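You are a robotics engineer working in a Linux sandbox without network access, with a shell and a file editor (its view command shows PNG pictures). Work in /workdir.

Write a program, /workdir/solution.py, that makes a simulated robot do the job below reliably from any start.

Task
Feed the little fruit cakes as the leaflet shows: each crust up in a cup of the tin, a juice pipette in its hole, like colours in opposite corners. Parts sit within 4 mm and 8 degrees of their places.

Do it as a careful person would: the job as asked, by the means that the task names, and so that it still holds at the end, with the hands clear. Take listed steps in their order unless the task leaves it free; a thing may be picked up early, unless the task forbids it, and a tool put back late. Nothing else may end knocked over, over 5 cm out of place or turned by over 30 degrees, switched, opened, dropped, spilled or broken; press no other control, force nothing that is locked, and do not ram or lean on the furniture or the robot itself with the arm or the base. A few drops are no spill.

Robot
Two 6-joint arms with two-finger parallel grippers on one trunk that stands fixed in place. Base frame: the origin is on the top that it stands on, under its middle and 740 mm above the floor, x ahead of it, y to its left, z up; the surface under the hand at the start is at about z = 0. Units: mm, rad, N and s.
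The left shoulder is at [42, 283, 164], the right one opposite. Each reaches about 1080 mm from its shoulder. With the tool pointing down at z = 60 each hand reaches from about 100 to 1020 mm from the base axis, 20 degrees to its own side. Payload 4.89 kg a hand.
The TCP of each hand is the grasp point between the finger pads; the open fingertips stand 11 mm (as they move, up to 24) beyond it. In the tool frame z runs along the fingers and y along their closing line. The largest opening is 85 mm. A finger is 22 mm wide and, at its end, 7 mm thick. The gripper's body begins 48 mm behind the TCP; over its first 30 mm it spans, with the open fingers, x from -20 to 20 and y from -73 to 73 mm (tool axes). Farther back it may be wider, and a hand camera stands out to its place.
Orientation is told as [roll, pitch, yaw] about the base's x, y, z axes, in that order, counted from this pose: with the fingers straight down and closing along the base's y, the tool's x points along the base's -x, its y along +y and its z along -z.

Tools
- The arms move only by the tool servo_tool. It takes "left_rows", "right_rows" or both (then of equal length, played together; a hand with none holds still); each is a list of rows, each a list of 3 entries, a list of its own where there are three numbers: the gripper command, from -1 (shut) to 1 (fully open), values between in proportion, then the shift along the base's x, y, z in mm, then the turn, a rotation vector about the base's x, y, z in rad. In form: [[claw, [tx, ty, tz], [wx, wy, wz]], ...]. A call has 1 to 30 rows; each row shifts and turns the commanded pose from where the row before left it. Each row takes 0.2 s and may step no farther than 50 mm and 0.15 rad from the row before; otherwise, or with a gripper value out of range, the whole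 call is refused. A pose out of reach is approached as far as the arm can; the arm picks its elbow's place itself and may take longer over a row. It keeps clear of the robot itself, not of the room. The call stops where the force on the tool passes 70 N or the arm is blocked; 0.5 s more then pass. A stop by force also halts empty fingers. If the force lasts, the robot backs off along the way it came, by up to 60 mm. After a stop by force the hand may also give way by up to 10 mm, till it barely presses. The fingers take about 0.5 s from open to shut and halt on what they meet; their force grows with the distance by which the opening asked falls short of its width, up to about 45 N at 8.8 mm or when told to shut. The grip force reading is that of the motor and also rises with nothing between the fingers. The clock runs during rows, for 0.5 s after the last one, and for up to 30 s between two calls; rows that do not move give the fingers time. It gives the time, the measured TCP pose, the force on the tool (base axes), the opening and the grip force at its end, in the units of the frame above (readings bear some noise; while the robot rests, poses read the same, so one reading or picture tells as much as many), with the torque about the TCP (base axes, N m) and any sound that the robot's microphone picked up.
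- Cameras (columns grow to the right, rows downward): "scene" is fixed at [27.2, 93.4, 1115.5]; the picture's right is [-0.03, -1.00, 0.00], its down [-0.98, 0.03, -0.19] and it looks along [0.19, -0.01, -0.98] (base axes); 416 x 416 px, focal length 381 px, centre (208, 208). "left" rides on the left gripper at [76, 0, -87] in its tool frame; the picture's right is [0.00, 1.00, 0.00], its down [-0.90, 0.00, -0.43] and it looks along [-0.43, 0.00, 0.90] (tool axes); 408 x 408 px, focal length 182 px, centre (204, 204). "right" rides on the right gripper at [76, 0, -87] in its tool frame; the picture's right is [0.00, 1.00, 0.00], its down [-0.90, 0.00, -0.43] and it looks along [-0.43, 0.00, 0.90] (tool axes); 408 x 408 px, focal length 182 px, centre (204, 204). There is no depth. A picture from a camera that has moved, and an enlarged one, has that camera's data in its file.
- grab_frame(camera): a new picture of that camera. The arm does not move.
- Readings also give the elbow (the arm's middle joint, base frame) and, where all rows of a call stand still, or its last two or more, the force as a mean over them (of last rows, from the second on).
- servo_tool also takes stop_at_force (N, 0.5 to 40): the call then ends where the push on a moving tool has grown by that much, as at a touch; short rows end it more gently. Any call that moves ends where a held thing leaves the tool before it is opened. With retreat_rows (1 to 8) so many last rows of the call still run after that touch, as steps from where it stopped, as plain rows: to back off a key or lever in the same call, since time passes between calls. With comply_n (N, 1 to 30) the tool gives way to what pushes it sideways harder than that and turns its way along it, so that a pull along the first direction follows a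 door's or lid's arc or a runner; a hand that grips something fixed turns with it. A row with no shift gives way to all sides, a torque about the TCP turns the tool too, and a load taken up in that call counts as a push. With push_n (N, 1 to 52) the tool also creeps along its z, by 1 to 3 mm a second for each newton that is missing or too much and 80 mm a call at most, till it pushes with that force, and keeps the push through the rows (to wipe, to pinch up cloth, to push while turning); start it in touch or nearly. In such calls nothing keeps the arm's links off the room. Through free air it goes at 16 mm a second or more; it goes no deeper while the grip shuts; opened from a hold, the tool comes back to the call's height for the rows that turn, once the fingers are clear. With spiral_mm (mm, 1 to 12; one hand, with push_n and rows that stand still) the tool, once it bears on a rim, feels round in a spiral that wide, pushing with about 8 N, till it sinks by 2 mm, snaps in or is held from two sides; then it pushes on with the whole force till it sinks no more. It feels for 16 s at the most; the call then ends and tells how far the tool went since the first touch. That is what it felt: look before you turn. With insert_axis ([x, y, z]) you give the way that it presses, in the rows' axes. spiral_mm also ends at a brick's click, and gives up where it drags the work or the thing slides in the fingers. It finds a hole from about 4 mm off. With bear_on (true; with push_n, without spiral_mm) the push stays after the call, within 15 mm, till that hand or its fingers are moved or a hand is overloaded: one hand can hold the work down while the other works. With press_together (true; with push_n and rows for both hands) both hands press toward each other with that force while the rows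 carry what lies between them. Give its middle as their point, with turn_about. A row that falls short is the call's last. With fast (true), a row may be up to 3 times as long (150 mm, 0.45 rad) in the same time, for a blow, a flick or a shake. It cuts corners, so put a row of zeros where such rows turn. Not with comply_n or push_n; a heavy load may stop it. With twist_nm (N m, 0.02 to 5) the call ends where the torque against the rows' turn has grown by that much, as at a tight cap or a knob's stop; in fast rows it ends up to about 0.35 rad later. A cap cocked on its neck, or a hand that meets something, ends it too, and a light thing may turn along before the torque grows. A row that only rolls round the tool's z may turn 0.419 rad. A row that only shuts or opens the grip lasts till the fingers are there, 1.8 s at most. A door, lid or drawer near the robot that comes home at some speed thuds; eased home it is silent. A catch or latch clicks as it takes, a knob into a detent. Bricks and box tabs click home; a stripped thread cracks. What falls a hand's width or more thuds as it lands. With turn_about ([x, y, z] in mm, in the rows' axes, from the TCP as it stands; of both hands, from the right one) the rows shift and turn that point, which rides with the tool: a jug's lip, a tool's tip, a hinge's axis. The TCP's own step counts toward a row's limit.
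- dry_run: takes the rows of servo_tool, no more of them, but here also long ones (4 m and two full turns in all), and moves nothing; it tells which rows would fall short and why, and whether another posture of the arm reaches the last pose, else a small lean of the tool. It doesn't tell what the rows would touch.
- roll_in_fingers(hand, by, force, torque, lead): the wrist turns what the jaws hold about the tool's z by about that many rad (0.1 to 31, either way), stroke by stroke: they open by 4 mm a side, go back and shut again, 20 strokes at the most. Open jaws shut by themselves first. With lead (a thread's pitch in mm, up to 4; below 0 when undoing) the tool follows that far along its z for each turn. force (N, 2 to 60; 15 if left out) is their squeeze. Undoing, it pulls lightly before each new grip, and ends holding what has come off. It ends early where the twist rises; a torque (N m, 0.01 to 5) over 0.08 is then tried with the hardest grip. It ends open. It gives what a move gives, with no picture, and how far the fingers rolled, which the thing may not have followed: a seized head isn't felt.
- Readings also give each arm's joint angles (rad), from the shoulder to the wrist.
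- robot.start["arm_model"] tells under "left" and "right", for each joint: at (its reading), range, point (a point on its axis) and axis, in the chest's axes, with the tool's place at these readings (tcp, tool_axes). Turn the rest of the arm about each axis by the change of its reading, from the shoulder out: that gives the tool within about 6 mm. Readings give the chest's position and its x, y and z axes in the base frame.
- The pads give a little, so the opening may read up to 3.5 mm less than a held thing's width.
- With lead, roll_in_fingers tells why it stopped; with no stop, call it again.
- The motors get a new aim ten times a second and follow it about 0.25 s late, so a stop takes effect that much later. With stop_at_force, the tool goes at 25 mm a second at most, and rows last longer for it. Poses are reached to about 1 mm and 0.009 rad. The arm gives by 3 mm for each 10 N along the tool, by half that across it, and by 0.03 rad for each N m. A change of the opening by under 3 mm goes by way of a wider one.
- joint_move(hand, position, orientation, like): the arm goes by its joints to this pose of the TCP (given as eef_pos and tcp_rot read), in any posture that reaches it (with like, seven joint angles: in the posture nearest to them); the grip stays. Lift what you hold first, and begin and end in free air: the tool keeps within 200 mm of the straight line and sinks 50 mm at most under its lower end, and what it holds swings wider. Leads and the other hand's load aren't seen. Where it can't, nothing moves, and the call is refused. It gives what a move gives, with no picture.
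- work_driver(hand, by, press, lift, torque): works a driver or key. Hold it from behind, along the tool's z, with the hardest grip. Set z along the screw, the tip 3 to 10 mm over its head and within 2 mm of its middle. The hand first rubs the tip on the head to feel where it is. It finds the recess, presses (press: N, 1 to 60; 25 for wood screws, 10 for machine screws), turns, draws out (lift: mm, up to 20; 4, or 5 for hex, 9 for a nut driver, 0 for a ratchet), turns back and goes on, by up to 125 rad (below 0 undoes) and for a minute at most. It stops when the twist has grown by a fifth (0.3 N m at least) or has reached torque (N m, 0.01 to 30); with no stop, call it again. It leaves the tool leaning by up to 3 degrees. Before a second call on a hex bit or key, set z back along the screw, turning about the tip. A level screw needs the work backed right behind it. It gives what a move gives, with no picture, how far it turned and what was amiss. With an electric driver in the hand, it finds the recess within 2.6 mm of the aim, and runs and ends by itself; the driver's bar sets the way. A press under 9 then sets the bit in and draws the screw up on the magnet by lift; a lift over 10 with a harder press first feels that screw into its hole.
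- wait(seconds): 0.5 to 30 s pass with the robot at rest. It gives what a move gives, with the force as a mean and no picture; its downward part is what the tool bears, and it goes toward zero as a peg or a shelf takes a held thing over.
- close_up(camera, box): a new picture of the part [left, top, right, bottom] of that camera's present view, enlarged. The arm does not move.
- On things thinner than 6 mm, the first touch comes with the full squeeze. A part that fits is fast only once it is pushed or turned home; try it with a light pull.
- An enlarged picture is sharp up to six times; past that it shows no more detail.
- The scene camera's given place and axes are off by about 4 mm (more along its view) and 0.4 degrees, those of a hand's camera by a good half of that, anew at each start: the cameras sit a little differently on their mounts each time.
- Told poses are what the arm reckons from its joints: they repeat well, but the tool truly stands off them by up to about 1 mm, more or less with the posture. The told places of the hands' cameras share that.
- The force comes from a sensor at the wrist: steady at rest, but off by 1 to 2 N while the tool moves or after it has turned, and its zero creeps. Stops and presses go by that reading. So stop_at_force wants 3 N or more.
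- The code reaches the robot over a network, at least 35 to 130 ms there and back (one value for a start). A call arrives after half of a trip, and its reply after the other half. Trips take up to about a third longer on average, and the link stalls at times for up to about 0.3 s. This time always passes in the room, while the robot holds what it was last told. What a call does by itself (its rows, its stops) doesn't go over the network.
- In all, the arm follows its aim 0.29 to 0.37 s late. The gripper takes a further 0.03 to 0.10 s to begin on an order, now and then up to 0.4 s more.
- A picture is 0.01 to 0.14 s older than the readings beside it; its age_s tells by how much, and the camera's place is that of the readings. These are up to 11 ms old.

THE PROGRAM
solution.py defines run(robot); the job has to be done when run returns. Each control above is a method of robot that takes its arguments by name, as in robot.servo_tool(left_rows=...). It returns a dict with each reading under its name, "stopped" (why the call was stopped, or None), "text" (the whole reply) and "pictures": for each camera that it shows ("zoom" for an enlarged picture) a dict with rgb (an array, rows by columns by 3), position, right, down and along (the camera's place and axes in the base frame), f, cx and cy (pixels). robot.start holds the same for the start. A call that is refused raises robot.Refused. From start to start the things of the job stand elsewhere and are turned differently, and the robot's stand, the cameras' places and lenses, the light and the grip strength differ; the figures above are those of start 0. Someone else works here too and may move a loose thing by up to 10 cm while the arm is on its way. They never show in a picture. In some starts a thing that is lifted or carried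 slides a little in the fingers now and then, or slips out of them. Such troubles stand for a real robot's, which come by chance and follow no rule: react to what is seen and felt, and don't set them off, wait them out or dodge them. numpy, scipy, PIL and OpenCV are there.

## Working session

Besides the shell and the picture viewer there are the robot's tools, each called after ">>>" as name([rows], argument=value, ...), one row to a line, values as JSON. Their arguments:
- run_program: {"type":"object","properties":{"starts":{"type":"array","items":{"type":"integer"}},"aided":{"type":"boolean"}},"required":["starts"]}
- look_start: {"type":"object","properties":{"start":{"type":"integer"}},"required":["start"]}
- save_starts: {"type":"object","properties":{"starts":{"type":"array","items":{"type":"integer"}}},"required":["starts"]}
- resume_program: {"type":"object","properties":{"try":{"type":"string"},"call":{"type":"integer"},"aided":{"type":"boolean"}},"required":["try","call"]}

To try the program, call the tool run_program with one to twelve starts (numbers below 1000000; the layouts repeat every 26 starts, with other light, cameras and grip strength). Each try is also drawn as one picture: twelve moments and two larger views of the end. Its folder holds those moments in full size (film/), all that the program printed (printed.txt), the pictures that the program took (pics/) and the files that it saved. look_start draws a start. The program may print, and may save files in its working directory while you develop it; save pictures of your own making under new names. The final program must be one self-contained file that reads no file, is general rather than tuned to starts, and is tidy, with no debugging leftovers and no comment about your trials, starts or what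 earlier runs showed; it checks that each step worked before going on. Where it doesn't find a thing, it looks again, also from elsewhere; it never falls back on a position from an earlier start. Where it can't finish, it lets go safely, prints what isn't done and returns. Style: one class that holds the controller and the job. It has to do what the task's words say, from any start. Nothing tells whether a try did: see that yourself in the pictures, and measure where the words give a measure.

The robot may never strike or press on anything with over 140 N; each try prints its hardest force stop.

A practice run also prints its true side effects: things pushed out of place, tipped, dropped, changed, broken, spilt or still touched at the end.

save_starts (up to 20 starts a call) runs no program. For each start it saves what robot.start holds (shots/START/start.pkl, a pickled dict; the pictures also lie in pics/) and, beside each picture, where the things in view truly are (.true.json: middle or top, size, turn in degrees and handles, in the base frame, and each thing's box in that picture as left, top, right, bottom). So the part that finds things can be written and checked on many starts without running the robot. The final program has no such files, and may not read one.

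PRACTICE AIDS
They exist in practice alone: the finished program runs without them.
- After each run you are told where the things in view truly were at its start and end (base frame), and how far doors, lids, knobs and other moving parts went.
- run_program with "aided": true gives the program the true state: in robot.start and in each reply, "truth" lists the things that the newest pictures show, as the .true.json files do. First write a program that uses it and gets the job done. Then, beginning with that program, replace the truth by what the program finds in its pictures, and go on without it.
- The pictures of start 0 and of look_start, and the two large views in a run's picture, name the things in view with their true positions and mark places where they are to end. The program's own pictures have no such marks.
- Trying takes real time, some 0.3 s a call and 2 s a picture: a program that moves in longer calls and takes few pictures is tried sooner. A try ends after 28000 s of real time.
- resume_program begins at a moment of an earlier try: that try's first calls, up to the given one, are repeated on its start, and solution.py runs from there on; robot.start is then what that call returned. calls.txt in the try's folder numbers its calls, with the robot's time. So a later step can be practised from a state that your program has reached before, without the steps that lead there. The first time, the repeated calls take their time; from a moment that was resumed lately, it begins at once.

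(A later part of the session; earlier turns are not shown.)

```bash
kill -- -$(cat /tmp/bash_jobs.1000/29077198b169/pid); cd /workdir; cat src/30_camera.py src/35_calib.py src/40_vision.py
```

```text
    # ------------------------------------------------------------------ cameras

    def shoot(self, camera, box=None):
        """A new picture, or an enlarged part of it, with the robot's shape at that moment."""
        if box is None:
            picture = self.robot.grab_frame(camera=camera)["pictures"][camera]
        else:
            picture = self.robot.close_up(camera=camera, box=[int(edge) for edge in box])["pictures"]["zoom"]
        told_axes = Rotation.from_matrix(np.column_stack([picture[k] for k in ("right", "down", "along")]))
        shot = Record(camera=camera, rgb=np.ascontiguousarray(picture["rgb"]), f=picture["f"], masks={},
                      middle=np.array([picture["cx"], picture["cy"]]) - 0.5,
                      told=(np.array(picture["position"], float), told_axes.as_matrix()),
                      robot=np.vstack([self.trunk_balls] + [self.standing_balls(hand) for hand in HANDS]))
        return self.mounted(shot, self.mount.get(camera, np.zeros(6)))

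    def mounted(self, shot, mount):
        """Sets where the picture was taken from: the told place, corrected by the mount's error."""
        position, axes = shot.told
        shot.position, shot.axes = position + axes @ mount[:3], axes @ self.turn(mount[3:])
        return shot

    @staticmethod
    def project(shot, points):
        local = (points - shot.position) @ shot.axes
        return shot.middle + shot.f * local[..., :2] / np.maximum(local[..., 2:], 1.0)

    def rays(self, shot, pixels):
        flat = (np.asarray(pixels, float) - shot.middle) / shot.f
        return self.unit(flat @ shot.axes[:, :2].T + shot.axes[:, 2])

    def on_level(self, shot, pixels, height):
        rays = self.rays(shot, pixels)
        return shot.position + rays * (height - shot.position[2]) / np.minimum(rays[..., 2:], -1e-3)

    @staticmethod
    def behind(eye, points, balls, margin):
        """Which points the balls hide from the eye."""
        offsets, centres = points - eye, balls[:, :3] - eye
        lengths = np.linalg.norm(offsets, axis=-1, keepdims=True)
        along = offsets / lengths @ centres.T
        nearest = np.clip(along, 0, lengths)
        squared = (centres ** 2).sum(axis=1) - 2 * nearest * along + nearest ** 2
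        return ((squared < (balls[:, 3] + margin) ** 2) & (along > 20)).any(axis=-1)

    @staticmethod
    def behind_box(eye, points, box, margin):
        """Which points a box hides from the eye."""
        start, way = (eye - box.centre) @ box.axes, (points - eye) @ box.axes + 1e-9
        shares = np.stack([(side * (box.half + margin) - start) / way for side in (-1, 1)])
        return np.maximum(shares.min(axis=0).max(axis=-1), 0) < np.minimum(shares.max(axis=0).min(axis=-1), 1)

    def in_view(self, shot, points, margin=4.0):
        pixels = self.project(shot, points)
        inside = ((pixels > 1) & (pixels < np.array(shot.rgb.shape[1::-1]) - 2)).all(axis=-1)
        if "leaflet" in self.boxes:
            inside &= ~self.behind_box(shot.position, points, self.boxes["leaflet"], 3.0)
        return inside & ~self.behind(shot.position, points, shot.robot, margin)

    def sample(self, shot, image, points):
        """Values of an image of this shot at a two-dimensional array of points."""
        pixels = self.project(shot, points).astype(np.float32)
        return cv2.remap(image, pixels[..., 0], pixels[..., 1], cv2.INTER_LINEAR, borderMode=cv2.BORDER_REPLICATE)

    @staticmethod
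    def grid(low, high, step, height):
        x, y = np.meshgrid(np.arange(low[0], high[0], step), np.arange(low[1], high[1], step), indexing="ij")
        return np.stack([x, y, np.full(x.shape, float(height))], axis=-1)

    def grid_in_view(self, shot, grid):
        """Which points of a grid near the table top the shot shows."""
        key = ("in view", "leaflet" in self.boxes)
        if key not in shot.masks:
            rows, columns = shot.rgb.shape[:2]
            pixels = np.stack(np.meshgrid(np.arange(2, columns, 4), np.arange(2, rows, 4)), axis=-1)
            seen = self.in_view(shot, self.on_level(shot, pixels, 20)).astype(np.uint8)
            seen[[0, -1]] = seen[:, [0, -1]] = 0
            shot.masks[key] = cv2.resize(seen, (columns, rows), interpolation=cv2.INTER_NEAREST)
        return self.sample(shot, shot.masks[key], grid) > 0

    def camera_now(self, hand):
        position, rotation = self.pose(hand)
        picture = self.robot.start["pictures"][hand]
        view = Record(told=(position + rotation @ CAMERA_PLACE, rotation @ CAMERA_AXES), f=picture["f"],
                      middle=np.array([picture["cx"], picture["cy"]]), size=picture["rgb"].shape[0])
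        return self.mounted(view, self.mount[hand])

    def zoom(self, hand, point, radius):
        """An enlarged picture of a ball of space, from where the hand is."""
        view = self.camera_now(hand)
        corners = self.project(view, point + radius * np.vstack([view.axes.T, -view.axes.T]))
        side = int(np.clip(np.ptp(corners, axis=0).max(), view.size / 6, view.size))
        corner = np.clip(np.round(self.project(view, point) - side / 2), 0, view.size - side)
        return self.shoot(hand, [*corner, *(corner + side)] if side < 0.9 * view.size else None)

    def effort(self, hand, joints):
        return np.linalg.norm((joints - self.joints(hand)) * JOINT_WEIGHT, axis=-1)

    def sight_is_free(self, hand, joints, eye, point, radius, ignore):
        """Whether nothing known would stand between the eye and a ball of space."""
        line = self.unit(point - eye)
        across = np.linalg.svd(line[None])[2][1:]
        targets = point - radius * line + radius * np.vstack([across, -across, np.zeros(3)])
        balls = [self.standing_balls(hand, joints), self.standing_balls(OTHER[hand]), self.trunk_balls]
        if self.behind(eye, targets, np.vstack(balls), 5.0).any():
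            return False
        points = np.linspace(0.75 * targets + 0.25 * targets[-1], eye, 40).reshape(-1, 3)
        return (all(self.box_distance(box, points).min() > -3 for box in self.boxes.values())
                and all(self.part_distance(part, points).min() > -3 for part in self.parts if part is not ignore))

    def look_at(self, hand, point, radius, earlier=(), distance=210.0, ignore=None):
        """Takes the camera to a slanting view of a point, unlike the earlier ones; returns the picture or None."""
        leans = [(0, 0), (-0.4, 0), (0.4, 0), (0, -0.45), (0, 0.45)]
        rotations = np.array([self.tool_axes(yaw, *lean) for yaw in np.radians(range(0, 360, 30)) for lean in leans])
        sights = self.unit([[-0.3, 0, 1], [0.0, 0, 1], [-0.2, 0.45, 1], [-0.2, -0.45, 1]])
        sights = np.vstack([sights * distance, sights * distance * 1.5])
        sights, rotations = np.tile(sights, (len(rotations), 1)), np.repeat(rotations, len(sights), axis=0)
        eyes = point - np.einsum("nij,nj->ni", rotations, sights)
        joints = self.inverse(hand, eyes - rotations @ CAMERA_PLACE, rotations)
        towards = self.unit(eyes - point)
        cost = (self.effort(hand, joints) + 900 * np.abs(np.arccos(np.minimum(towards[:, 2], 1)) - 0.6)
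                + 2 * np.linalg.norm(sights, axis=1))
        for shot in earlier:
            cost += 1500 * np.maximum(0.85 - np.linalg.norm(towards - self.unit(shot.position - point), axis=1), 0)
        cost[self.slack(hand, joints, self.width[hand], self.held[hand], floor=TRAVEL_FLOOR) < 12] = np.inf
        choices = (index for index in np.argsort(cost)[:np.isfinite(cost).sum()]
                   if self.sight_is_free(hand, joints[index], eyes[index], point, 0.6 * radius, ignore))
        for index in itertools.islice(choices, 3):
            if self.travel(hand, joints[index]):
                return self.zoom(hand, point, radius)
        return None

    def table_matches(self, first, second, grid):
        """Pixels of two shots that show the same specks of the table top."""
        patch, search, flat, usable = 12, 12, [], True
        for shot in (first, second):
            grey = cv2.cvtColor(shot.rgb, cv2.COLOR_RGB2GRAY).astype(np.float32)
            grey = np.log(self.sample(shot, grey, grid) + 15)
            flat.append(cv2.GaussianBlur(grey, (0, 0), 1.0) - cv2.GaussianBlur(grey, (0, 0), 4))
            usable = usable & self.grid_in_view(shot, grid) & (self.sample(shot, self.mask(shot, "table"), grid) > 0.5)
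        usable = ndimage.minimum_filter(usable, 2 * patch + 9)
        pairs, wide = [], patch + search
        for i, j in itertools.product(*(range(wide, size - wide, patch) for size in grid.shape[:2])):
            if not usable[i, j]:
                continue
            match = cv2.matchTemplate(flat[1][i - wide:i + wide + 1, j - wide:j + wide + 1],
                                      flat[0][i - patch:i + patch + 1, j - patch:j + patch + 1], cv2.TM_CCOEFF_NORMED)
            a, b = np.unravel_index(match.argmax(), match.shape)
            if match[a, b] > 0.65:
                shift = np.append(self.peaks(np.stack([match[:, b], match[a]])) - search, 0)
                moved = grid[i, j] + shift * (grid[1, 0, 0] - grid[0, 0, 0])
                pairs.append([self.project(first, grid[i, j]), self.project(second, moved)])
        return np.reshape(pairs, (-1, 2, 2))

    @staticmethod
    def peaks(rows):
        """Where each row has its maximum, to a fraction of a step."""
        index = np.clip(rows.argmax(axis=1), 1, rows.shape[1] - 2)
        before, at, after = (rows[np.arange(len(rows)), index + step] for step in (-1, 0, 1))
        return index + np.clip((after - before) / (2 * np.maximum(2 * at - before - after, 1e-9)), -1, 1)

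    def fit_mount(self, hand, shots, spot):
        """Finds how the hand's camera sits on its mount, so that all shots agree about the table top."""
        grid = self.grid(spot[:2] - 270, spot[:2] + 270, 1.5, 0)

        def disagreement(mount):
            apart = [self.on_level(self.mounted(first, mount), pixels[:, 0], 0)
                     - self.on_level(self.mounted(second, mount), pixels[:, 1], 0) for first, second, pixels in pairs]
            return np.append(np.vstack(apart)[:, :2], mount * [0.1, 0.1, 0.1, 50, 50, 50])

        for _ in range(2):
            pairs = [(a, b, self.table_matches(a, b, grid)) for a, b in itertools.combinations(shots, 2)]
            fit = least_squares(disagreement, self.mount[hand], loss="soft_l1", f_scale=0.3, x_scale="jac")
            self.mount[hand] = fit.x
            for shot in shots:
                self.mounted(shot, fit.x)
        return (np.abs(fit.fun) < 1).sum() > 100

    # ---------------------------------------------------------- finding things

    def mask(self, shot, name):
        """How much each pixel looks like a material, from 0 to 1."""
        if shot.camera not in self.white:
            pixels = shot.rgb.reshape(-1, 3).astype(np.float32)
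            pixels = pixels[np.ptp(pixels, axis=1) < 0.35 * pixels.max(axis=1)]
            brightness = pixels.mean(axis=1)
            self.white[shot.camera] = np.median(pixels[brightness > 0.6 * np.percentile(brightness, 97)], axis=0)
        if name not in shot.masks:
            blur = 0.6 if shot.f < 400 else 1.0
            balanced = (cv2.GaussianBlur(shot.rgb.astype(np.float32), (0, 0), blur) + 2) / self.white[shot.camera]
            hue, saturation, value = cv2.split(cv2.cvtColor(balanced, cv2.COLOR_RGB2HSV))
            channels = ((hue + 180) % 360 - 180, saturation, value)
            shot.masks[name] = np.minimum.reduce([np.interp(channel, limits, (0, 1, 1, 0)) for channel, limits
                                                  in zip(channels, COLOURS[name]) if limits]).astype(np.float32)
        return shot.masks[name]

    def evidence(self, shots, names, grid):
        """For each material, the share of the shots that show it at each point of a grid."""
        seen = [self.grid_in_view(shot, grid) for shot in shots]
        count = np.maximum(np.sum(seen, axis=0), 1)
        return [(sum(view * self.sample(shot, self.mask(shot, name), grid) for shot, view in zip(shots, seen))
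                 / count).astype(np.float32) for name in names]

    @staticmethod
    def best_match(grid, terms, yaws, reach, allowed=True):
        """Place, yaw and score where weighted regions (weight, map, test in the thing's own axes) match best."""
        step = grid[1, 0, 0] - grid[0, 0, 0]
        x, y = np.mgrid[-(reach // step):reach // step + 1, -(reach // step):reach // step + 1] * step
        best = (None, 0.0, -np.inf)
        for yaw in yaws:
            u, v = np.cos(yaw) * x + np.sin(yaw) * y, np.cos(yaw) * y - np.sin(yaw) * x
            score = 0.0
            for weight, values, region in terms:
                kernel = region(u, v).astype(np.float32)
                score = score + weight * cv2.filter2D(values, -1, kernel / kernel.sum(), borderType=cv2.BORDER_CONSTANT)
            score = score * allowed
            if score.max() > best[2]:
                best = (grid[np.unravel_index(score.argmax(), score.shape)], yaw, score.max())
        return best

    def find_walls(self, shots):
        """The walls stand where the dark, speckled table top ends, ahead and to the left."""
        for shot in shots:
            grey = np.log(cv2.cvtColor(shot.rgb, cv2.COLOR_RGB2GRAY).astype(np.float32) + 10)
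            specks = cv2.blur(np.abs(cv2.GaussianBlur(grey, (0, 0), 0.8) - cv2.GaussianBlur(grey, (0, 0), 2)), (5, 5))
            dark = self.mask(shot, "table")
            shot.masks["speckled"] = dark * (specks > 0.45 * np.median(specks[:len(dark) // 2][dark[:len(dark) // 2] > 0.5]))
        grid = self.grid((50, -450), (900, 950), 4.0, 0)
        top = ndimage.binary_opening(cv2.blur(self.evidence(shots, ["speckled"], grid)[0], (3, 3)) > 0.6, iterations=2)
        ahead, left = grid[top.sum(axis=1) > 35, 0, 0], grid[0, top.sum(axis=0) > 45, 1]
        if len(ahead) and len(left):
            self.walls = Record(back=ahead.max(), left=left.max())

    def find_leaflet(self, shots):
        """Finds the leaflet by its white lower edge on the dark table."""
        known = self.boxes.pop("leaflet", None)
        grid = self.grid((200, -500), (self.walls.back, self.walls.left), 4.0, 0)
        white, = self.evidence(shots, ["white"], grid)
        half = LEAFLET_WIDTH / 2
        foot, yaw, score = self.best_match(grid, [
            (1.0, white, lambda u, v: (u > 0) & (u < 16) & (np.abs(v) < half)),
            (-0.8, white, lambda u, v: (u < 0) & (u > -16) & (np.abs(v) < half)),
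            (0.2, white, lambda u, v: (u > 0) & (u < 16) & (np.abs(np.abs(v) - half + 12) < 12)),
            (-0.2, white, lambda u, v: (u > 0) & (u < 16) & (np.abs(np.abs(v) - half - 12) < 12))],
            np.radians(np.arange(-40, 40, 1.0)), half + 30)
        if score > 0.45:
            axes = self.turn(yaw * UP) @ self.turn([0, -LEAFLET_SLOPE, 0])
            known = Record(centre=foot + axes[:, 0] * LEAFLET_HEIGHT / 2, axes=axes, margin=7.0,
                           half=np.array([LEAFLET_HEIGHT / 2 + 3, half + 6, 3.0]))
        if known is None:
            raise RuntimeError("the leaflet was not found")
        self.boxes["leaflet"] = known
        self.boxes.pop("unseen", None)

    def find_box(self, name, shots):
        """Finds the tin, the board or the rack; tells whether it did."""
        length, width, height = BOX_SIZE[name]
        grid = self.grid((-100, -520), (self.walls.back, self.walls.left), 4.0, height)
        white, wood = self.evidence(shots, ["white", "wood"], grid)

        def band(low, high):
            return lambda u, v: np.abs(np.maximum(np.abs(u) - length / 2, np.abs(v) - width / 2)
                                       - (low + high) / 2) < (high - low) / 2

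        def from_cup(u, v):
            return np.hypot(np.abs(u) - CUP_OFFSET, np.abs(v) - CUP_OFFSET)

        terms = {"tin": [(1.0, white, lambda u, v: band(-90, -2)(u, v) & (from_cup(u, v) > 32)),
                         (-0.8, white, lambda u, v: from_cup(u, v) < 25), (-0.4, white, band(2, 12))],
                 "board": [(0.6, white, band(-90, -8)), (0.8, wood, band(-7, 0)), (-0.5, white, band(0, 12))],
                 "rack": [(1.2, wood, band(-30, 0)), (-0.5, wood, band(0, 12))]}[name]
        yaws = np.radians(np.arange(-45, 45 if length == width else 135, 3.0))
        top, yaw, score = self.best_match(grid, terms, yaws, 140)
        box = Record(centre=top - UP * height / 2, axes=self.turn(yaw * UP), half=np.array(BOX_SIZE[name]) / 2,
                     margin=0.5 if name == "tin" else 1.5)
        if score < 0.4 or self.fit_box(box, shots, "white" if name == "tin" else "light") < 0.25:
            return False
        self.boxes[name] = box
        return True

    def find_parts(self, kind, shots):
        """Rough places of the bodies of all parts of one kind: where the most shots show their colour."""
        radius, heights, needed = (30.0, (25, 43), 0.55) if kind == "cake" else (7.0, (8, 22, 36, 55, 73), 0.3)
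        grids = [self.grid((-100, -900), (self.walls.back, self.walls.left), 3.0, height) for height in heights]
        disc = (np.hypot(*np.mgrid[-10:11, -10:11]) * 3.0 <= radius).astype(np.float32)
        scores = np.array([cv2.filter2D(self.evidence(shots, [kind], grid)[0], -1, disc / disc.sum())
                           for grid in grids])

        def near(spot, distance):
            return np.linalg.norm((grids[0] - spot)[..., :2], axis=-1) < distance

        for part in self.doubtful:
            if part.kind == kind:
                scores[:, near(self.body(part), 15)] *= 0.7
        spots = []
        while len(spots) < COUNT[kind] and scores.max() > needed:
            level, i, j = np.unravel_index(scores.argmax(), scores.shape)
            spots.append(grids[level][i, j])
            scores[:, near(spots[-1], radius + 18)] = 0
        return spots

    @staticmethod
    def body(part):
        """The middle of a part's coloured body: the whole of a cake, the bulb of a pipette."""
        return part.centre + BODY_HEIGHT[part.kind] * part.axis

    # ------------------------------------------------------------ exact fitting

    def edge_offsets(self, shot, name, points, normals, reach):
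        """How far (mm) the edge of a material lies outside each outline point; NaN where none shows."""
        scale = shot.f / ((points - shot.position) @ shot.axes[:, 2])
        step = max(reach / 12, 0.4 / np.median(scale))
        spread = np.arange(-18, 19) * step * scale[:, None]
        pixels = (self.project(shot, points)[:, None] + spread[..., None] * normals[:, None]).astype(np.float32)
        values = cv2.remap(self.mask(shot, name), pixels[..., 0], pixels[..., 1], cv2.INTER_LINEAR,
                           borderMode=cv2.BORDER_REPLICATE)
        drop = ndimage.correlate1d(values, [1 / 6] * 6 + [0] + [-1 / 6] * 6, axis=1)[:, 6:-6]
        strength = drop * (1 - 0.3 * np.linspace(-1, 1, drop.shape[1]) ** 2)
        if reach <= FINE_REACH:
            colours = cv2.remap(shot.rgb, pixels[..., 0], pixels[..., 1], cv2.INTER_LINEAR).astype(np.float32)
            slope = np.linalg.norm(ndimage.gaussian_filter1d(colours, 2.0, axis=1, order=1), axis=2)[:, 6:-6]
            strength = slope * np.clip(3 * drop / np.maximum(drop.max(axis=1, keepdims=True), 0.01), 0, 1)
        return np.where(drop.max(axis=1) > 0.35, (self.peaks(strength) - 12) * step, np.nan)

    def edge_equations(self, shot, name, points, normals, reach, centre):
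        """Rows that tie a small shift and turn of the points about the centre to the measured edge offsets."""
        if len(points) == 0:
            return np.zeros((0, 7))
        local = (points - shot.position) @ shot.axes
        pull = np.column_stack([normals, -(normals * local[:, :2]).sum(axis=1) / local[:, 2]]) @ shot.axes.T
        return np.column_stack([pull, np.cross(points - centre, pull),
                                self.edge_offsets(shot, name, points, normals, reach)])

    @staticmethod
    def solve_edges(equations, reach, sigma, drift):
        """The robust shift and turn for edge equations, held softly to where the fit began."""
        equations = equations[~np.isnan(equations[:, 6])]
        matrix, offsets, change = equations[:, :6], equations[:, 6], np.zeros(6)
        stiffness = (max(reach / 3, 1.0) / np.asarray(sigma)) ** 2
        for _ in range(5):
            weighted = matrix.T / (1 + ((offsets - matrix @ change) / (reach / 4)) ** 2)
            change = np.linalg.solve(weighted @ matrix + np.diag(stiffness), weighted @ offsets - stiffness * drift)
        return change

    def fit_box(self, box, shots, name):
        """Lays the upper edge of a box on the shots; returns the share of its edge that agrees."""
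        signs = np.array([[1, 0], [0, 1], [-1, 0], [0, -1]])
        outward = np.repeat(np.column_stack([signs, np.zeros(4)]), 20, axis=0)
        local = (outward + np.cross(UP, outward) * np.tile(np.linspace(-0.8, 0.8, 20), 4)[:, None] + UP) * box.half
        cakes = np.array([[*part.centre, 36.0] for part in self.parts if part.kind == "cake"]).reshape(-1, 4)
        for reach in (9.0, 5.0, 3.0):
            points, equations = box.centre + local @ box.axes.T, []
            along = np.cross(UP, outward) @ box.axes.T
            for shot in shots:
                normals = self.unit(self.project(shot, points + along) - self.project(shot, points)) @ [[0, 1], [-1, 0]]
                seen = self.in_view(shot, points) & ~self.behind(shot.position, points, cakes, 0.0)
                equations.append(self.edge_equations(shot, name, points[seen], normals[seen], reach, box.centre))
            equations = np.vstack(equations)
            change = self.solve_edges(equations, reach, [10, 10, 1e-4, 1e-6, 1e-6, 0.1], 0.0)
            box.centre, box.axes = box.centre + change[:3], self.turn(change[3:]) @ box.axes
        return (np.abs(equations[:, 6]) < 1.5).sum() / max(len(equations), 30)

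    def outline(self, shot, part, rings):
        """Points on the outline of a convex piece, their outward normals in the picture, and the outline itself."""
        across = np.linalg.svd(part.axis[None])[2][1:]
        angles = np.linspace(0, 2 * np.pi, 48, endpoint=False)
        circle = np.column_stack([np.cos(angles), np.sin(angles)]) @ across
        points = np.vstack([part.centre + height * part.axis + radius * circle for height, radius in rings])
        pixels = self.project(shot, points)
        order = cv2.convexHull(pixels.astype(np.float32), returnPoints=False)[:, 0]
        order = np.append(order, order[0])
        sides = np.diff(pixels[order], axis=0)
        walked = np.append(0, np.cumsum(np.linalg.norm(sides, axis=1)))
        stops = np.linspace(0, walked[-1], 72, endpoint=False)
        spaced = np.column_stack([np.interp(stops, walked, column) for column in points[order].T])
        normals = self.unit(sides[np.searchsorted(walked, stops, side="right") - 1]) @ [[0, -1], [1, 0]]
        return spaced, normals, pixels[order].astype(np.float32)

    def part_equations(self, shot, part, reach, in_hand):
        outlines = [self.outline(shot, part, rings) for _, rings in SHAPE[part.kind]]
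        equations = []
        for (name, _), (points, normals, hull) in zip(SHAPE[part.kind], outlines):
            seen = np.ones(len(points), bool)
            if not in_hand:
                seen = self.in_view(shot, points, 2.0)
                for box in self.boxes.values():
                    if self.box_distance(box, part.centre) < 60:
                        seen &= ~self.behind_box(shot.position, points, box, -1.0)
            for other in (outline[2] for outline in outlines if outline[2] is not hull):
                seen &= [cv2.pointPolygonTest(other, pixel, True) < -2 for pixel in self.project(shot, points)]
            equations.append(self.edge_equations(shot, name, points[seen], normals[seen], reach, part.centre))
        return np.vstack(equations)

    def fit_part(self, guess, shots, sigma=(20.0, 20.0, 20.0, 1.0), reach=12.0, in_hand=False):
        """Lays a part's outline on the shots; its quality is the share of the outline that agrees."""
        part = Record(kind=guess.kind, centre=guess.centre, axis=guess.axis, exact=True)
        reaches = [size for size in (12.0, 12.0, 8.0, 5.0, 5.0, 3.0, 3.0) if size <= reach] + [FINE_REACH] * 3
        for reach in reaches:
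            equations = np.vstack([self.part_equations(shot, part, reach, in_hand) for shot in shots])
            drift = np.append(part.centre - guess.centre, np.cross(guess.axis, part.axis))
            equations[:, 3:6] -= np.outer(equations[:, 3:6] @ part.axis, part.axis)
            change = self.solve_edges(equations, reach, [*sigma, sigma[3], sigma[3]], drift)
            part.centre, part.axis = part.centre + change[:3], self.turn(change[3:]) @ part.axis
        part.quality = np.nansum(np.exp(-(equations[:, 6] / 0.6) ** 2)) / max(len(equations), 30)
        return part

    def recognise(self, kind, shots, point):
        """The best fit of a part near a point, whichever way it stands or lies."""
        offsets = np.stack(np.mgrid[-12:13, -12:13, -12:13], axis=-1) * (4.0 if kind == "cake" else 2.5)
        filled = np.min([self.sample(shot, self.mask(shot, kind), (point + offsets).reshape(25, -1, 3))
                         for shot in shots], axis=0).reshape(25, 25, 25)
        filled = ndimage.gaussian_filter(filled, 3.5 if kind == "cake" else 3.0, mode="constant")
        middle = point + offsets[np.unravel_index(filled.argmax(), filled.shape)]
        level = [np.array([np.cos(yaw), np.sin(yaw), 0]) for yaw in np.radians(range(0, 360, 45))]
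        axes = [UP, -UP] + level + [self.unit(axis + UP) for axis in level[::2]]
        return max((self.fit_part(Record(kind=kind, centre=middle - BODY_HEIGHT[kind] * axis, axis=axis), shots,
                                  reach=12.0 if kind == "cake" else 8.0) for axis in axes), key=lambda fit: fit.quality)
```

```bash
cd /workdir; cat src/50_plan.py src/60_job.py src/90_run.py
```

```text
    # ---------------------------------------------------------- choosing grasps

    def part_frames(self, axis, across, spins=(0.0,)):
        """Frames with z along an axis and y towards a direction, spun about that axis."""
        y = self.unit(across - axis * (axis @ across))
        return np.column_stack([np.cross(y, axis), y, axis]) @ self.turn(np.outer(spins, UP))

    def tool_poses(self, grip, part, across=None):
        """Tool poses that bring a part, held as in the grip, to this place: all round it, or closing along a line."""
        if across is None:
            level = np.cross(UP, part.axis) if abs(part.axis[2]) < 0.98 else np.array([0.0, 1.0, 0.0])
            frames = self.part_frames(part.axis, level, np.radians(range(0, 360, 15)))
        else:
            frames = self.part_frames(part.axis, across)
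        rotations = frames @ self.part_frames(grip.axis, np.array([0.0, 1.0, 0.0]))[0].T
        return part.centre - rotations @ grip.centre, rotations

    def grips(self, kind):
        """Ways to hold a part across its diameter, each as the part's place in the tool frame."""
        tip, grips = self.fingertip(2 * SIZE[kind][0]), []
        for angle, (height, across, depth, cost) in itertools.product(np.radians(range(-180, 180, 15)), HOLDS[kind]):
            axis = np.array([np.sin(angle), 0.0, -np.cos(angle)])
            leverage = 12 * abs(height * axis[0]) if kind == "cake" else 0
            grips.append(Record(kind=kind, centre=np.array([across, 0.0, tip - depth]) - height * axis, axis=axis,
                                cost=cost + leverage))
        return grips

    def best_stances(self, hand, cases, ignore=()):
        """For each (grip, place), the cheapest free pose to take or leave the part there from above, or None."""
        if not cases:
            return []
        poses = [self.tool_poses(grip, place) for grip, place in cases]
        case = np.repeat(np.arange(len(cases)), len(poses[0][0]))
        positions, rotations = (np.concatenate(values) for values in zip(*poses))
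        rises = np.array([HOVER - place.centre[2] for _, place in cases])[case, None] * UP
        leans = np.arccos(np.clip(-rotations[:, 2, 2], -1, 1))
        width, parked = 2 * SIZE[cases[0][0].kind][0], self.posture(OTHER[hand], *PARK[OTHER[hand]])
        stances = [None] * len(cases)
        for play, penalty in ((20.0, 0), (9.0, 150)):
            alive = np.flatnonzero(leans < MAX_LEAN)
            cost = penalty + 250 * leans + 250 * leans ** 2
            for share, opening in ((0, width + play), (0, width), (0.2, width + play), (0.55, width + play),
                                   (1, FULL_OPENING)):
                if len(alive) == 0:
                    break
                joints = self.inverse(hand, positions[alive] + share * rises[alive], rotations[alive])
                room = self.slack(hand, joints, opening, ignore=ignore, other=parked)
                cost[alive] += 8 * np.clip(10 - room, 0, 10) + (share == 1) * 0.2 * self.effort(hand, joints)
                alive = alive[room > 3 * share]
            for index in alive:
                if stances[case[index]] is None or cost[index] < stances[case[index]].cost:
                    stances[case[index]] = Record(
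                        hand=hand, grip=cases[case[index]][0], place=cases[case[index]][1], cost=cost[index],
                        position=positions[index], rotation=rotations[index], rise=rises[index], opening=width + play)
        return stances

    def free_spots(self, part):
        """A few roomy places on the table or the board where a part can be set down."""
        spots = self.grid((160, -440), (self.walls.back - 100, self.walls.left - 100), 20.0, 0).reshape(-1, 3)
        others = [other for other in self.parts if other is not part]
        fixed = np.vstack([self.trunk_balls] + [self.foot_balls(hand) for hand in HANDS])
        if "board" in self.boxes:
            board = self.boxes["board"]
            spots = np.vstack([spots, board.centre + self.grid((-30, -30), (31, 31), 30.0, board.half[2])
                               .reshape(-1, 3) @ board.axes.T])
        points = spots + 12 * UP
        room = np.min([self.box_distance(box, points) + 1e3 * (name == "board") * (spots[:, 2] > 0)
                       for name, box in self.boxes.items()] + [self.part_distance(other, points) for other in others]
                      + [(cdist(points, fixed[:, :3]) - fixed[:, 3]).min(axis=1) - 70], axis=0)
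        room[self.behind_box(np.array([0.0, 0.0, 100.0]), points, self.boxes["leaflet"], 20.0)] = 0
        merit = np.minimum(room, 110) - 0.08 * np.linalg.norm(spots - self.boxes["tin"].centre, axis=1)
        chosen = []
        for index in np.argsort(-merit):
            if room[index] > 55 and all(np.linalg.norm(spots[index] - spot) > 90 for spot, _ in chosen):
                chosen.append((spots[index], 3 * (110 - merit[index])))
        return chosen[:7]

    def resting_places(self, part):
        """Places to leave a part at and take it up again by a better grip, each with the cost that then remains."""
        level = [np.array([np.cos(yaw), np.sin(yaw), 0]) for yaw in np.radians(range(0, 360, 60))]
        if part.kind == "cake":
            rests = [(UP, 25.0, 0, 1), (-UP, 25.0, 135, 3)] + [(self.unit(a + 0.07 * UP), 26.3, 45, 2) for a in level]
        else:
            rests = [(axis, 7.3, 45, 1) for axis in level]
        grips, cases = self.grips(part.kind), []
        for (spot, cost), (axis, height, next_angle, moves) in itertools.product(self.free_spots(part), rests):
            place = Record(kind=part.kind, centre=spot + height * UP, axis=axis, cost=cost + moves * REGRASP_COST,
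                           seat=None, next_cost=np.inf)
            fitting = [grip for grip in grips if abs(grip.axis[2] + np.cos(np.radians(next_angle))) < 0.01]
            cases += [(grip, place) for grip in sorted(fitting, key=lambda g: g.cost)[:2 if part.kind == "cake" else 8]]
        for hand in HANDS:
            for stance in filter(None, self.best_stances(hand, cases, [part])):
                stance.place.next_cost = min(stance.place.next_cost, stance.cost + self.change_cost(hand))
        places = list({id(place): place for _, place in cases if place.next_cost < np.inf}.values())
        for place in places:
            place.cost += 0.5 * place.next_cost
        return places

    def change_cost(self, hand):
        return 150 * (hand != self.active) + 200 * (hand not in self.calibrated)

    def cheapest_delivery(self, hand, grips, places, ignore=()):
        """Of all grips and places, the stance that leaves the part at the least total cost, or None."""
        stances = self.best_stances(hand, list(itertools.product(grips, places)), ignore)
        for stance in filter(None, stances):
            stance.cost += stance.grip.cost + stance.place.cost
        return min(filter(None, stances), key=lambda stance: stance.cost, default=None)

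    def plan_pick(self, part, seat):
        """The stance to take a part by, so that it can go to its seat or else to a resting place; or None."""
        options = {}
        for hand in HANDS:
            picks = filter(None, self.best_stances(hand, [(grip, part) for grip in self.grips(part.kind)], [part]))
            options[hand] = [Record(kind=part.kind, centre=pick.grip.centre, axis=pick.grip.axis, pick=pick,
                                    cost=pick.cost + pick.grip.cost + self.change_cost(hand)) for pick in picks]
        plans = [self.cheapest_delivery(hand, options[hand], [seat] if seat else [], [part]) for hand in HANDS]
        if not any(plans) and any(options.values()):
            places = self.resting_places(part)
            for hand in HANDS:
                by_angle = {tuple(grip.axis): grip for grip in sorted(options[hand], key=lambda grip: -grip.cost)}
                plans.append(self.cheapest_delivery(hand, by_angle.values(), places, [part]))
        plan = min(filter(None, plans), key=lambda plan: plan.cost, default=None)
        if plan is None:
            return None
        plan.grip.pick.cost, plan.grip.pick.then = plan.cost, plan
        return plan.grip.pick

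    # ------------------------------------------------------------ looking round

    def posture(self, hand, position, yaw, pitch):
        return self.inverse(hand, np.array(position, float), self.tool_axes(yaw, pitch))[0]

    def park(self, hand):
        if not self.travel(hand, self.posture(hand, *PARK[hand])):
            raise RuntimeError(f"the {hand} arm did not get out of the way")

    def use(self, hand):
        """Gives one hand the table: the other arm parks, and this one's camera is calibrated."""
        self.park(OTHER[hand])
        self.active = hand
        if hand not in self.calibrated:
            shots = [self.shoot(hand) for position, yaw, pitch in CALIBRATION
                     if any(self.travel(hand, self.posture(hand, np.add(position, shift), yaw, pitch))
                            for shift in ((0, 0, 0), (-50, 0, 40), (-50, 0, 120)))]
            if len(shots) < 4 or not self.fit_mount(hand, shots, np.array(CALIBRATION[1][0], float)):
                raise RuntimeError(f"the {hand} camera could not be calibrated")
            self.calibrated.add(hand)

    def detail_shots(self, hand):
        """The half of the view that the fingers leave free, enlarged."""
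        half = self.robot.start["pictures"][hand]["rgb"].shape[0] // 2
        return [self.shoot(hand, [left, 4, left + half + 8, half + 12]) for left in (0, half - 8)]

    def survey(self):
        """Looks over the table from above and renews all that is known about it."""
        self.park("right")
        wide, detailed = [], []
        for (x, y, z), yaw, pitch in SURVEY:
            if self.travel("left", self.posture("left", (x, min(y, self.walls.left - 170), z), yaw, pitch)):
                wide.append(self.shoot("left"))
                detailed += self.detail_shots("left")
        if len(wide) < 3:
            raise RuntimeError("the table could not be looked over")
        self.find_walls(wide)
        self.find_leaflet(wide)
        self.use("left")
        for shot in wide + detailed:
            self.mounted(shot, self.mount["left"])
        self.list_parts(detailed)
        if not [self.find_box(name, wide) for name in BOX_SIZE][0]:
            raise RuntimeError("the tin was not found")
        self.search_corners(detailed)

    def missing(self):
        return sum(COUNT.values()) - len(self.parts) - sum(load is not None for load in self.held.values())

    def search_corners(self, shots):
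        """Looks from other sides, and at the far ends of the table, while a part is missing."""
        ahead, left = self.walls.back - 90, self.walls.left - 90
        for x, y in [self.boxes["tin"].centre[:2], (60, 170), (60, left), (ahead, left), (60, -170), (ahead, -300),
                     (300, -420), (ahead, -700), (150, -700)]:
            if self.missing() <= 0:
                return
            hand = "left" if y > -250 else "right"
            self.use(hand)
            views = []
            for _ in range(2):
                views += filter(None, [self.look_at(hand, np.array([x, y, 60.0]), 25.0, views, distance=330.0)])
                shots = shots + self.detail_shots(hand)
            self.list_parts(shots)

    def list_parts(self, shots):
        """Renews the list of parts; one that still is where it was keeps its exact pose."""
        parts = []
        for kind, count in COUNT.items():
            count -= sum(load is not None and load.kind == kind for load in self.held.values())
            for spot in self.find_parts(kind, shots)[:count]:
                known = [part for part in self.parts if part.kind == kind and part.exact
                         and np.linalg.norm((self.body(part) - spot) * [1, 1, 0.3]) < 7]
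                parts += known[:1] or [Record(kind=kind, centre=spot - BODY_HEIGHT[kind] * UP, axis=UP, exact=False)]
        self.parts = parts

    def views_of(self, point, radius, ignore=None, distance=210.0):
        """Yields two views of a ball of space, then three, then four."""
        shots = []
        for hand in (self.active, OTHER[self.active]):
            self.use(hand)
            while len(shots) < 4 and (shot := self.look_at(hand, point, radius, shots, distance, ignore)):
                shots.append(shot)
                if len(shots) > 1:
                    yield shots
            if len(shots) > 1:
                return

    def examine(self, part):
        """Looks closely at a roughly known part to learn its exact pose."""
        for shots in self.views_of(self.body(part), 58.0, part):
            fit = self.recognise(part.kind, shots[-2:], self.body(part))
            twin = any(other is not part and other.exact and np.linalg.norm(other.centre - fit.centre) < 10
                       for other in self.parts)
            if fit.quality > GOOD_FIT[part.kind] and not twin:
                vars(part).update(vars(fit))
                return
            if twin or fit.quality < 0.1:
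                break
        self.doubtful.append(part)
        raise RuntimeError(f"no {part.kind} shows where one was expected")

    def confirm(self, hand, part):
        """Checks from where the hand is that a part has stayed in its place, and corrects that place."""
        fit = self.fit_part(part, [self.zoom(hand, part.centre, 52.0)], sigma=(4.0, 4.0, 0.15, 0.01), reach=5.0)
        if fit.quality < 0.85 * GOOD_FIT[part.kind] or np.linalg.norm(fit.centre - part.centre) > 5:
            part.exact = False
            return False
        vars(part).update(vars(fit))
        return True

    def look_at_load(self, hand):
        """Measures how the held part sits in the fingers."""
        load = self.held[hand]
        if load is None:
            raise RuntimeError("the part is no longer in the fingers")
        position, rotation = self.pose(hand)
        guess = Record(kind=load.kind, centre=position + rotation @ load.centre, axis=rotation @ load.axis)
        shots = [self.zoom(hand, guess.centre, 48.0)]
        fit = self.fit_part(guess, shots, sigma=(3.0, 3.0, 3.0, 0.15), reach=5.0, in_hand=True)
        if fit.quality < 0.65:
            pivot = position + rotation[:, 2] * (self.fingertip(self.width[hand]) - 10)
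            for angle, slide in itertools.product((0, 0.2, -0.2, 0.45, -0.45, 0.8, -0.8), (0, 8)):
                swing = self.turn(angle * rotation[:, 1])
                other = self.fit_part(Record(kind=load.kind, centre=pivot + swing @ (guess.centre - pivot) - slide * UP,
                                             axis=swing @ guess.axis), shots, (6.0, 6.0, 6.0, 0.3), 8.0, in_hand=True)
                fit = other if other.quality > fit.quality + 0.04 else fit
        if fit.quality > GOOD_FIT[load.kind]:
            load.centre, load.axis = (fit.centre - position) @ rotation, fit.axis @ rotation

    # ------------------------------------------------------- picking and placing

    def go_above(self, stance):
        if not self.travel(stance.hand, self.inverse(stance.hand, stance.position + stance.rise, stance.rotation)[0]):
            raise RuntimeError(self.state["stopped"] or "no free way was found")

    def move(self, hand, position, rotation, **options):
        stopped = self.glide(hand, position, rotation, **options)
        if stopped or not self.is_at(hand, position, rotation):
            raise RuntimeError(stopped or "the hand fell short of its aim")

    def pick(self, stance):
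        """Takes a part up, and checks that it is in the fingers."""
        hand, part, rotation = stance.hand, stance.place, stance.rotation
        self.use(hand)
        self.go_above(stance)
        if not self.confirm(hand, part):
            raise RuntimeError(f"the {part.kind} has moved")
        position = self.body(part) - rotation @ self.body(stance.grip)
        part.exact = False
        self.width[hand] = stance.opening
        self.move(hand, position + 45 * UP, rotation)
        self.move(hand, position, rotation, step=5.0, stop_at_force=6)
        width = 2 * SIZE[part.kind][0]
        if abs(self.set_opening(hand, width - SQUEEZE) - width + 0.5) > 4:
            self.set_opening(hand, stance.opening)
            raise RuntimeError(f"the fingers missed the {part.kind}")
        self.parts = [other for other in self.parts if other is not part]
        self.held[hand] = Record(kind=part.kind, centre=stance.grip.centre, axis=stance.grip.axis, cost=0)
        self.move(hand, position + stance.rise, rotation, step=18.0)

    def aim(self, stance, height):
        """Brings the held part this high above its place; returns the tool's pose for the place itself."""
        positions, rotations = self.tool_poses(self.held[stance.hand], stance.place, stance.rotation[:, 1])
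        for _ in range(2):
            if not self.is_at(stance.hand, positions[0] + height * UP, rotations[0], tolerance=0.6):
                self.move(stance.hand, positions[0] + height * UP, rotations[0], step=18.0)
        return positions[0], rotations[0]

    def confirm_seat(self, hand, place):
        """Checks that the cup or the cake below the hand has stayed in its place, and corrects the aim."""
        if place.kind == "cake":
            tin = self.boxes["tin"]
            before = tin.centre
            if self.fit_box(tin, [self.shoot(hand)], "white") < 0.45 or np.linalg.norm(tin.centre - before) > 6:
                raise RuntimeError("the tin has moved")
        elif not self.confirm(hand, self.seated("cake", place.seat)):
            raise RuntimeError("the cake has moved")
        seat = self.seat(place.kind, place.seat)
        if seat is None:
            raise RuntimeError("the cake is not in its cup")
        place.centre = seat.centre

    def place(self, stance):
        """Lowers the held part till it is borne, lets go, and looks at how it stands."""
        hand, place = stance.hand, stance.place
        self.use(hand)
        self.go_above(stance)
        self.look_at_load(hand)
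        height = 14.0
        if place.seat is not None:
            self.confirm_seat(hand, place)
            height = 40.0
        self.aim(stance, height)
        self.look_at_load(hand)
        position, rotation = self.aim(stance, height)
        self.glide(hand, position - 5 * UP, rotation, step=2.5, stop_at_force=3.5)
        if self.held[hand] is None:
            raise RuntimeError(f"the {place.kind} slipped out")
        if place.seat is not None and self.pose(hand)[0][2] > position[2] + 3:
            raise RuntimeError(f"the {place.kind} did not go all the way in")
        self.held[hand] = None
        self.set_opening(hand, stance.opening)
        part = Record(kind=place.kind, centre=place.centre, axis=place.axis, exact=False)
        self.parts.append(part)
        self.move(hand, position + stance.rise, rotation, step=18.0)
        self.set_opening(hand, FULL_OPENING, rows=2)
        if place.seat is not None:
            self.confirm(hand, part)

    def deliver(self, hand, to_seat):
        """Takes the held part to its seat if this grip allows it, else to a resting place."""
        self.look_at_load(hand)
        load = self.held[hand]
        seat = self.next_seat(load) if to_seat else None
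        stance = (self.cheapest_delivery(hand, [load], [seat] if seat else [])
                  or self.cheapest_delivery(hand, [load], self.resting_places(load)))
        if stance is None:
            raise RuntimeError(f"there is nowhere to put the {load.kind}")
        self.place(stance)

    def back_off(self, height):
        """Raises low hands straight up, and opens the empty ones."""
        for hand in HANDS:
            position, rotation = self.pose(hand)
            if position[2] < height - 5:
                self.glide(hand, np.append(position[:2], height), rotation)
            if self.held[hand] is None and self.width[hand] < FULL_OPENING:
                self.set_opening(hand, FULL_OPENING)

    # ------------------------------------------------------------------ the job

    def seat(self, kind, cup):
        """Where a part of this kind belongs in one cup; None for a pipette while that cup has no cake."""
        if kind == "cake":
            tin = self.boxes["tin"]
            centre = tin.centre * [1, 1, 0] + tin.axes @ [*np.multiply(cup, CUP_OFFSET), CAKE_SEAT]
        elif cake := self.seated("cake", cup):
            centre = cake.centre + PIPETTE_SEAT * cake.axis
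        else:
            return None
        return Record(kind=kind, centre=centre, axis=UP, seat=cup, cost=0)

    def seated(self, kind, cup):
        """The part that sits properly in this seat, or None."""
        seat = self.seat(kind, cup)
        return next((part for part in self.parts if seat and part.kind == kind and part.exact
                     and np.linalg.norm(part.centre - seat.centre) < SEAT_DISTANCE
                     and part.axis[2] > np.cos(SEAT_ANGLE)), None)

    def open_steps(self):
        return [step for step in STEPS if "tin" not in self.boxes or not self.seated(*step)]

    def next_seat(self, part):
        """The seat of the leaflet's next step, if it is one for this part and nothing else lies in it."""
        kind, cup = self.open_steps()[0]
        seat, bearer = self.seat(kind, cup), self.seated("cake", cup)
        blocked = any(self.part_distance(other, seat.centre + np.outer((0, 15, 30), UP)).min() < SIZE[kind][0]
                      for other in self.parts if other is not part and other is not bearer)
        return seat if kind == part.kind and not blocked else None

    def on_tin(self, part):
        tin = self.boxes["tin"]
        return bool((np.abs((part.centre - tin.centre) @ tin.axes) < tin.half + 5)[:2].all())

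    def do_next_step(self):
        """Moves one part: to its seat, to a better grip, or out of the way."""
        for part in sorted(self.parts, key=lambda part: part.centre[1]):
            if not part.exact and (part.kind == "cake" or self.on_tin(part)):
                self.examine(part)
        for hand in HANDS:
            if self.held[hand]:
                return self.deliver(hand, to_seat=True)
        if not self.open_steps():
            return None
        kind = self.open_steps()[0][0]
        done = [self.seated(*step) for step in STEPS]
        loose = [part for part in self.parts if not any(part is other for other in done)]
        wanted = [part for part in loose if part.kind == kind]
        wanted.sort(key=lambda part: (part.axis[2] < 0.8, np.linalg.norm(part.centre - self.pose(self.active)[0])))
        strays = [part for part in loose if self.on_tin(part)]
        for part in strays or wanted:
            if not part.exact:
                self.examine(part)
            if stance := self.plan_pick(part, self.next_seat(part)):
                self.pick(stance)
                return self.deliver(stance.hand, to_seat=True)
        if not strays + wanted:
            raise RuntimeError(f"no loose {kind} is in sight")
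        return self.make_room((strays or wanted)[0])

    def make_room(self, part):
        """Sets aside the cake that is most in the way of a part that can't be gripped."""
        for cake in sorted(self.parts, key=lambda other: self.part_distance(other, self.body(part))):
            if cake is not part and cake.kind == "cake" and self.part_distance(cake, self.body(part)) < 70:
                if stance := self.plan_pick(cake, None):
                    self.pick(stance)
                    return self.deliver(stance.hand, to_seat=False)
        part.exact = False
        raise RuntimeError(f"the {part.kind} can't be gripped where it lies")

    def check_result(self):
        """Measures the tin and all that is in it anew, from two sides."""
        tin = self.boxes["tin"]
        shots = next(self.views_of(tin.centre + 60 * UP, 135.0, distance=260.0), None)
        if shots is None or self.fit_box(tin, shots, "white") < 0.45:
            raise RuntimeError("the tin has moved")
        for part in self.parts:
            fit = self.fit_part(part, shots, sigma=(4.0, 4.0, 4.0, 0.03), reach=5.0)
            part.exact = False
            if fit.quality > 0.85 * GOOD_FIT[part.kind]:
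                vars(part).update(vars(fit))

    def work(self):
        surveyed, troubles = False, 0
        for _ in range(MAX_MOVES):
            try:
                if not surveyed:
                    self.survey()
                    surveyed = True
                self.do_next_step()
                if not self.open_steps():
                    self.check_result()
                    if not self.open_steps():
                        return
            except (RuntimeError, self.robot.Refused) as trouble:
                print(f"Looking again: {trouble}.")
                self.back_off(HOVER + 20)
                surveyed, troubles = False, troubles + 1
                if troubles > MAX_TROUBLES:
                    return

    def let_go(self, hand):
        """Sets down what the hand still holds: at a resting place if it can, else right below."""
        try:
            self.deliver(hand, to_seat=False)
        except (RuntimeError, self.robot.Refused):
            if self.held[hand]:
                position, rotation = self.pose(hand)
                self.glide(hand, np.append(position[:2], 25), rotation, step=4.0, stop_at_force=4)
                self.held[hand] = None
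                self.set_opening(hand, self.state[hand + "_opening"] + 12)
            self.back_off(HOVER + 20)

    def run(self):
        self.back_off(SURVEY[0][0][2])
        self.work()
        for hand in HANDS:
            if self.held[hand]:
                self.let_go(hand)
        self.travel(self.active, self.posture(self.active, *PARK[self.active]))
        undone = [f"{kind} in the {CUP_NAMES[cup]} cup" for kind, cup in self.open_steps()]
        print("Not done: " + ", ".join(undone) + "." if undone else "Done: four cakes in the tin, each with its pipette.")


def run(robot):
    CakeFeeder(robot).run()
```

```bash
cd /workdir; cat src/x_util.py src/x_dbg.py my/build.sh my/t8.py my/u.py my/ed.py
```

```text
import pickle, time, traceback
np.set_printoptions(precision=2,suppress=True,linewidth=200)
LOG=[]
def log(*a):
    LOG.append(' '.join(str(x) for x in a)); open('log.txt','w').write('\n'.join(LOG)+'\n')

def fmt(v):
    if isinstance(v,Record):
        if hasattr(v,'grip'): return '<%s lean%d grip%d %s op%d c%d>'%(v.hand[0],np.degrees(np.arccos(min(1,-v.rotation[2,2]))),round(np.degrees(np.arctan2(v.grip.axis[0],-v.grip.axis[2]))),fmt(v.place),v.opening,v.cost)
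        if hasattr(v,'kind'): return '%s(%.1f %.1f %.1f|%.2f %.2f %.2f%s)'%(v.kind,*v.centre,*v.axis,' q%.2f'%v.quality if hasattr(v,'quality') else '')
        if hasattr(v,'half'): return 'box(%.1f %.1f %.1f)'%(*v.centre[:2],np.degrees(np.arctan2(v.axes[1,0],v.axes[0,0])))
        return 'shot'
    if isinstance(v,(list,tuple)): return '['+' '.join(fmt(x) for x in v if fmt(x)!='shot')+']'
    if isinstance(v,float): return '%.2f'%v
    return str(v)[:90]
def run(robot):
    N=[0]; truth=[None]; shots=[]
    class Spy:
        start=robot.start; Refused=robot.Refused
        def __getattr__(s,n):
            f=getattr(robot,n)
            def g(**k):
                N[0]+=1; r=f(**k)
                if r.get('truth'): truth[0]=r['truth']
                if r.get('stopped'): log('   #%d STOP'%N[0],r['stopped'][:100],*[r[h+'_eef_pos'] for h in HANDS if h+'_rows' in k])
                return r
            return g
    if not robot.start.get('arm_model') or robot.start.get('time',1)>0:
        robot.start.update(robot.wait(seconds=0.5)); robot.start['pictures']={h:robot.grab_frame(camera=h)['pictures'][h] for h in HANDS}
    c=CakeFeeder(Spy()); best=[None]
    def wrap(n,pre=False,extra=None):
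        f=getattr(c,n)
        def g(*a,**k):
            if pre: log('#%d t%d'%(N[0],c.state['time']),n,fmt(a))
            best[0]=None; r=f(*a,**k)
            if not pre or extra: log('#%d t%d  '%(N[0],c.state['time']),n,'' if pre else fmt(a),'->',fmt(r),extra(*a) if extra else '')
            return r
        setattr(c,n,g)
    fp=c.fit_part
    def fit_part(*a,**k):
        r=fp(*a,**k)
        if best[0] is None or r.quality>best[0].quality: best[0]=r
        return r
    c.fit_part=fit_part
    sh=c.shoot
    def shoot(*a,**k):
        s=sh(*a,**k); d=dict(vars(s)); d.update(masks={},rgb=cv2.imencode('.png',s.rgb)[1],n=N[0],world=pickle.dumps((c.walls,c.boxes,c.parts,c.held,c.mount,c.white,c.width,{k:v for k,v in c.state.items() if k not in ('pictures','truth')}))); shots.append(d); return s
    c.shoot=shoot
    def tr(h):
        l=c.held[h]; p,R=c.pose(h); s=fmt(l)+' q%.2f'%best[0].quality
        if truth[0]:
            t=min(truth[0],key=lambda t:np.linalg.norm(p+R@l.centre-t['centre'])); s+=' true %s tilt %d/%d'%((np.array(t['centre'])-p)@R,t['tilt'],np.degrees(np.arccos(min(1,(R@l.axis)[2]))))
        return s
    wrap('survey',True,lambda:'%s %s %s'%(vars(c.walls).values(),' '.join(k+fmt(b) for k,b in c.boxes.items()),' '.join('%s%s%s'%(p.kind[0],c.body(p).round().astype(int),'!'*p.exact) for p in c.parts)))
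    for n in ('pick','place','make_room'): wrap(n,True)
    for n in ('recognise','fit_box'): wrap(n)
    wrap('confirm',False,lambda *a:'q%.2f'%best[0].quality); wrap('look_at_load',False,tr); wrap('fit_mount',False,lambda h,*a:c.mount[h]*[1,1,1,1e3,1e3,1e3])
    wrap('check_result',False,lambda:fmt(c.parts))
    import builtins
    globals()['print']=lambda *a:(log('#%d !!'%N[0],*a),builtins.print(str(a[0])[:80]))
    if 'hook' in globals(): hook(c)
    t=time.process_time()
    try: c.run()
    except Exception: log(traceback.format_exc()); builtins.print('CRASH')
    log('cpu',time.process_time()-t)
    pickle.dump(shots,open('shots.pkl','wb'))
cd /workdir/src
if [ "$1" = final ]; then cat [0-9]*.py > ../solution.py; else cat [0-8]*.py x_util.py x_dbg.py $1 > ../solution.py; fi
python3 -m py_compile ../solution.py
from u import *
import time,sys
load_src(globals()); exec(open('../src/x_dbg.py').read())
D=pickle.load(open('D.pkl','rb')); W={}
for i,o in D.items():
    c=CakeFeeder(Record(start=start(i%26))); S=o['survey']; t=time.time()
    for s in S+[s for p,Z in o['parts'] for s in Z]: s.masks={}
    c.find_walls(S); c.find_leaflet(S); c.list_parts(S); r=[c.find_box(n,S) for n in BOX_SIZE]; t1=time.time()-t
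    c.parts=[c.recognise('cake',Z,p.centre+[4,-3,8]) for p,Z in o['parts'] if p.kind=='cake']+[p for p in c.parts if p.kind!='cake']
    for h in HANDS: c.state[h+'_joint angles']=np.insert(c.posture(h,*PARK[h]),2,0)
    c.calibrated={'left'}; W[i]=(c.walls,c.boxes,c.parts)
    print(i,c.walls.back,c.walls.left,all(r),'%.1fs'%t1,end=': ')
    for p,(k,cup) in zip(c.parts,STEPS):
        seat=c.seat('cake',cup)
        if p.kind!='cake': seat.kind=p.kind; seat.centre=seat.centre+28*UP
        t=time.time(); s=c.plan_pick(p,seat)
        L=lambda v:np.degrees(np.arccos(min(1,-v.rotation[2,2])))
        print('%s%d'%(p.kind[0],np.degrees(np.arccos(p.axis[2]))),'NONE' if s is None else '%s%d>%d%s'%(s.hand[0].upper(),L(s),L(s.then),'' if s.then.place.seat else '@%d,%d/%.0f(%.0fs)'%(*s.then.place.centre[:2],s.then.place.axis[2],time.time()-t)),end=' | ')
    print()
    for s in S+[s for p,Z in o['parts'] for s in Z]: s.masks={}
pickle.dump(W,open('W.pkl','wb'))
import pickle, numpy as np, cv2, json
np.set_printoptions(precision=2,suppress=True,linewidth=200)
def start(i): return pickle.load(open(f'/workdir/shots/{i}/start.pkl','rb'))
def proj(p,X):
    d=np.asarray(X,float)-p['position']; z=d@p['along']
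    return np.stack([p['cx']+p['f']*(d@p['right'])/z, p['cy']+p['f']*(d@p['down'])/z],-1)
def ray(p,u,v): 
    d=p['along']+(u-p['cx'])/p['f']*p['right']+(v-p['cy'])/p['f']*p['down']; return d/np.linalg.norm(d)
def onz(p,u,v,z=0):
    d=ray(p,u,v); return p['position']+d*(z-p['position'][2])/d[2]
def rect(p,z,x0,x1,y0,y1,s):
    xs=np.arange(x1,x0,-s);ys=np.arange(y1,y0,-s)
    X=np.stack(list(np.meshgrid(xs,ys,indexing='ij'))+[np.full((len(xs),len(ys)),z)],-1)
    uv=proj(p,X).astype(np.float32)-0.5
    uv[(X-p['position'])@p['along']<1]=-9
    return cv2.remap(np.ascontiguousarray(p['rgb']),uv[...,0],uv[...,1],cv2.INTER_LINEAR)
def mont(ims,cols,name):
    ims=list(ims)
    while len(ims)%cols: ims.append(np.zeros_like(ims[0]))
    cv2.imwrite(name,np.vstack([np.hstack(ims[i:i+cols]) for i in range(0,len(ims),cols)])[...,::-1])
import glob
def load_src(g):
    exec(''.join(open(f).read() for f in sorted(glob.glob('/workdir/src/[0-9]*.py'))),g)
def gam(a,g=0.7): return (255*(a/255.)**g).astype(np.uint8)

def sub(f,a,b):
    f='/workdir/src/'+f; s=open(f).read(); assert s.count(a)==1,(f,a,s.count(a)); open(f,'w').write(s.replace(a,b))
def cut(f,a,b,new):
    f='/workdir/src/'+f; s=open(f).read(); i=s.index(a); j=s.index(b,i+1) if b else len(s); open(f,'w').write(s[:i]+new+s[j:])
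```

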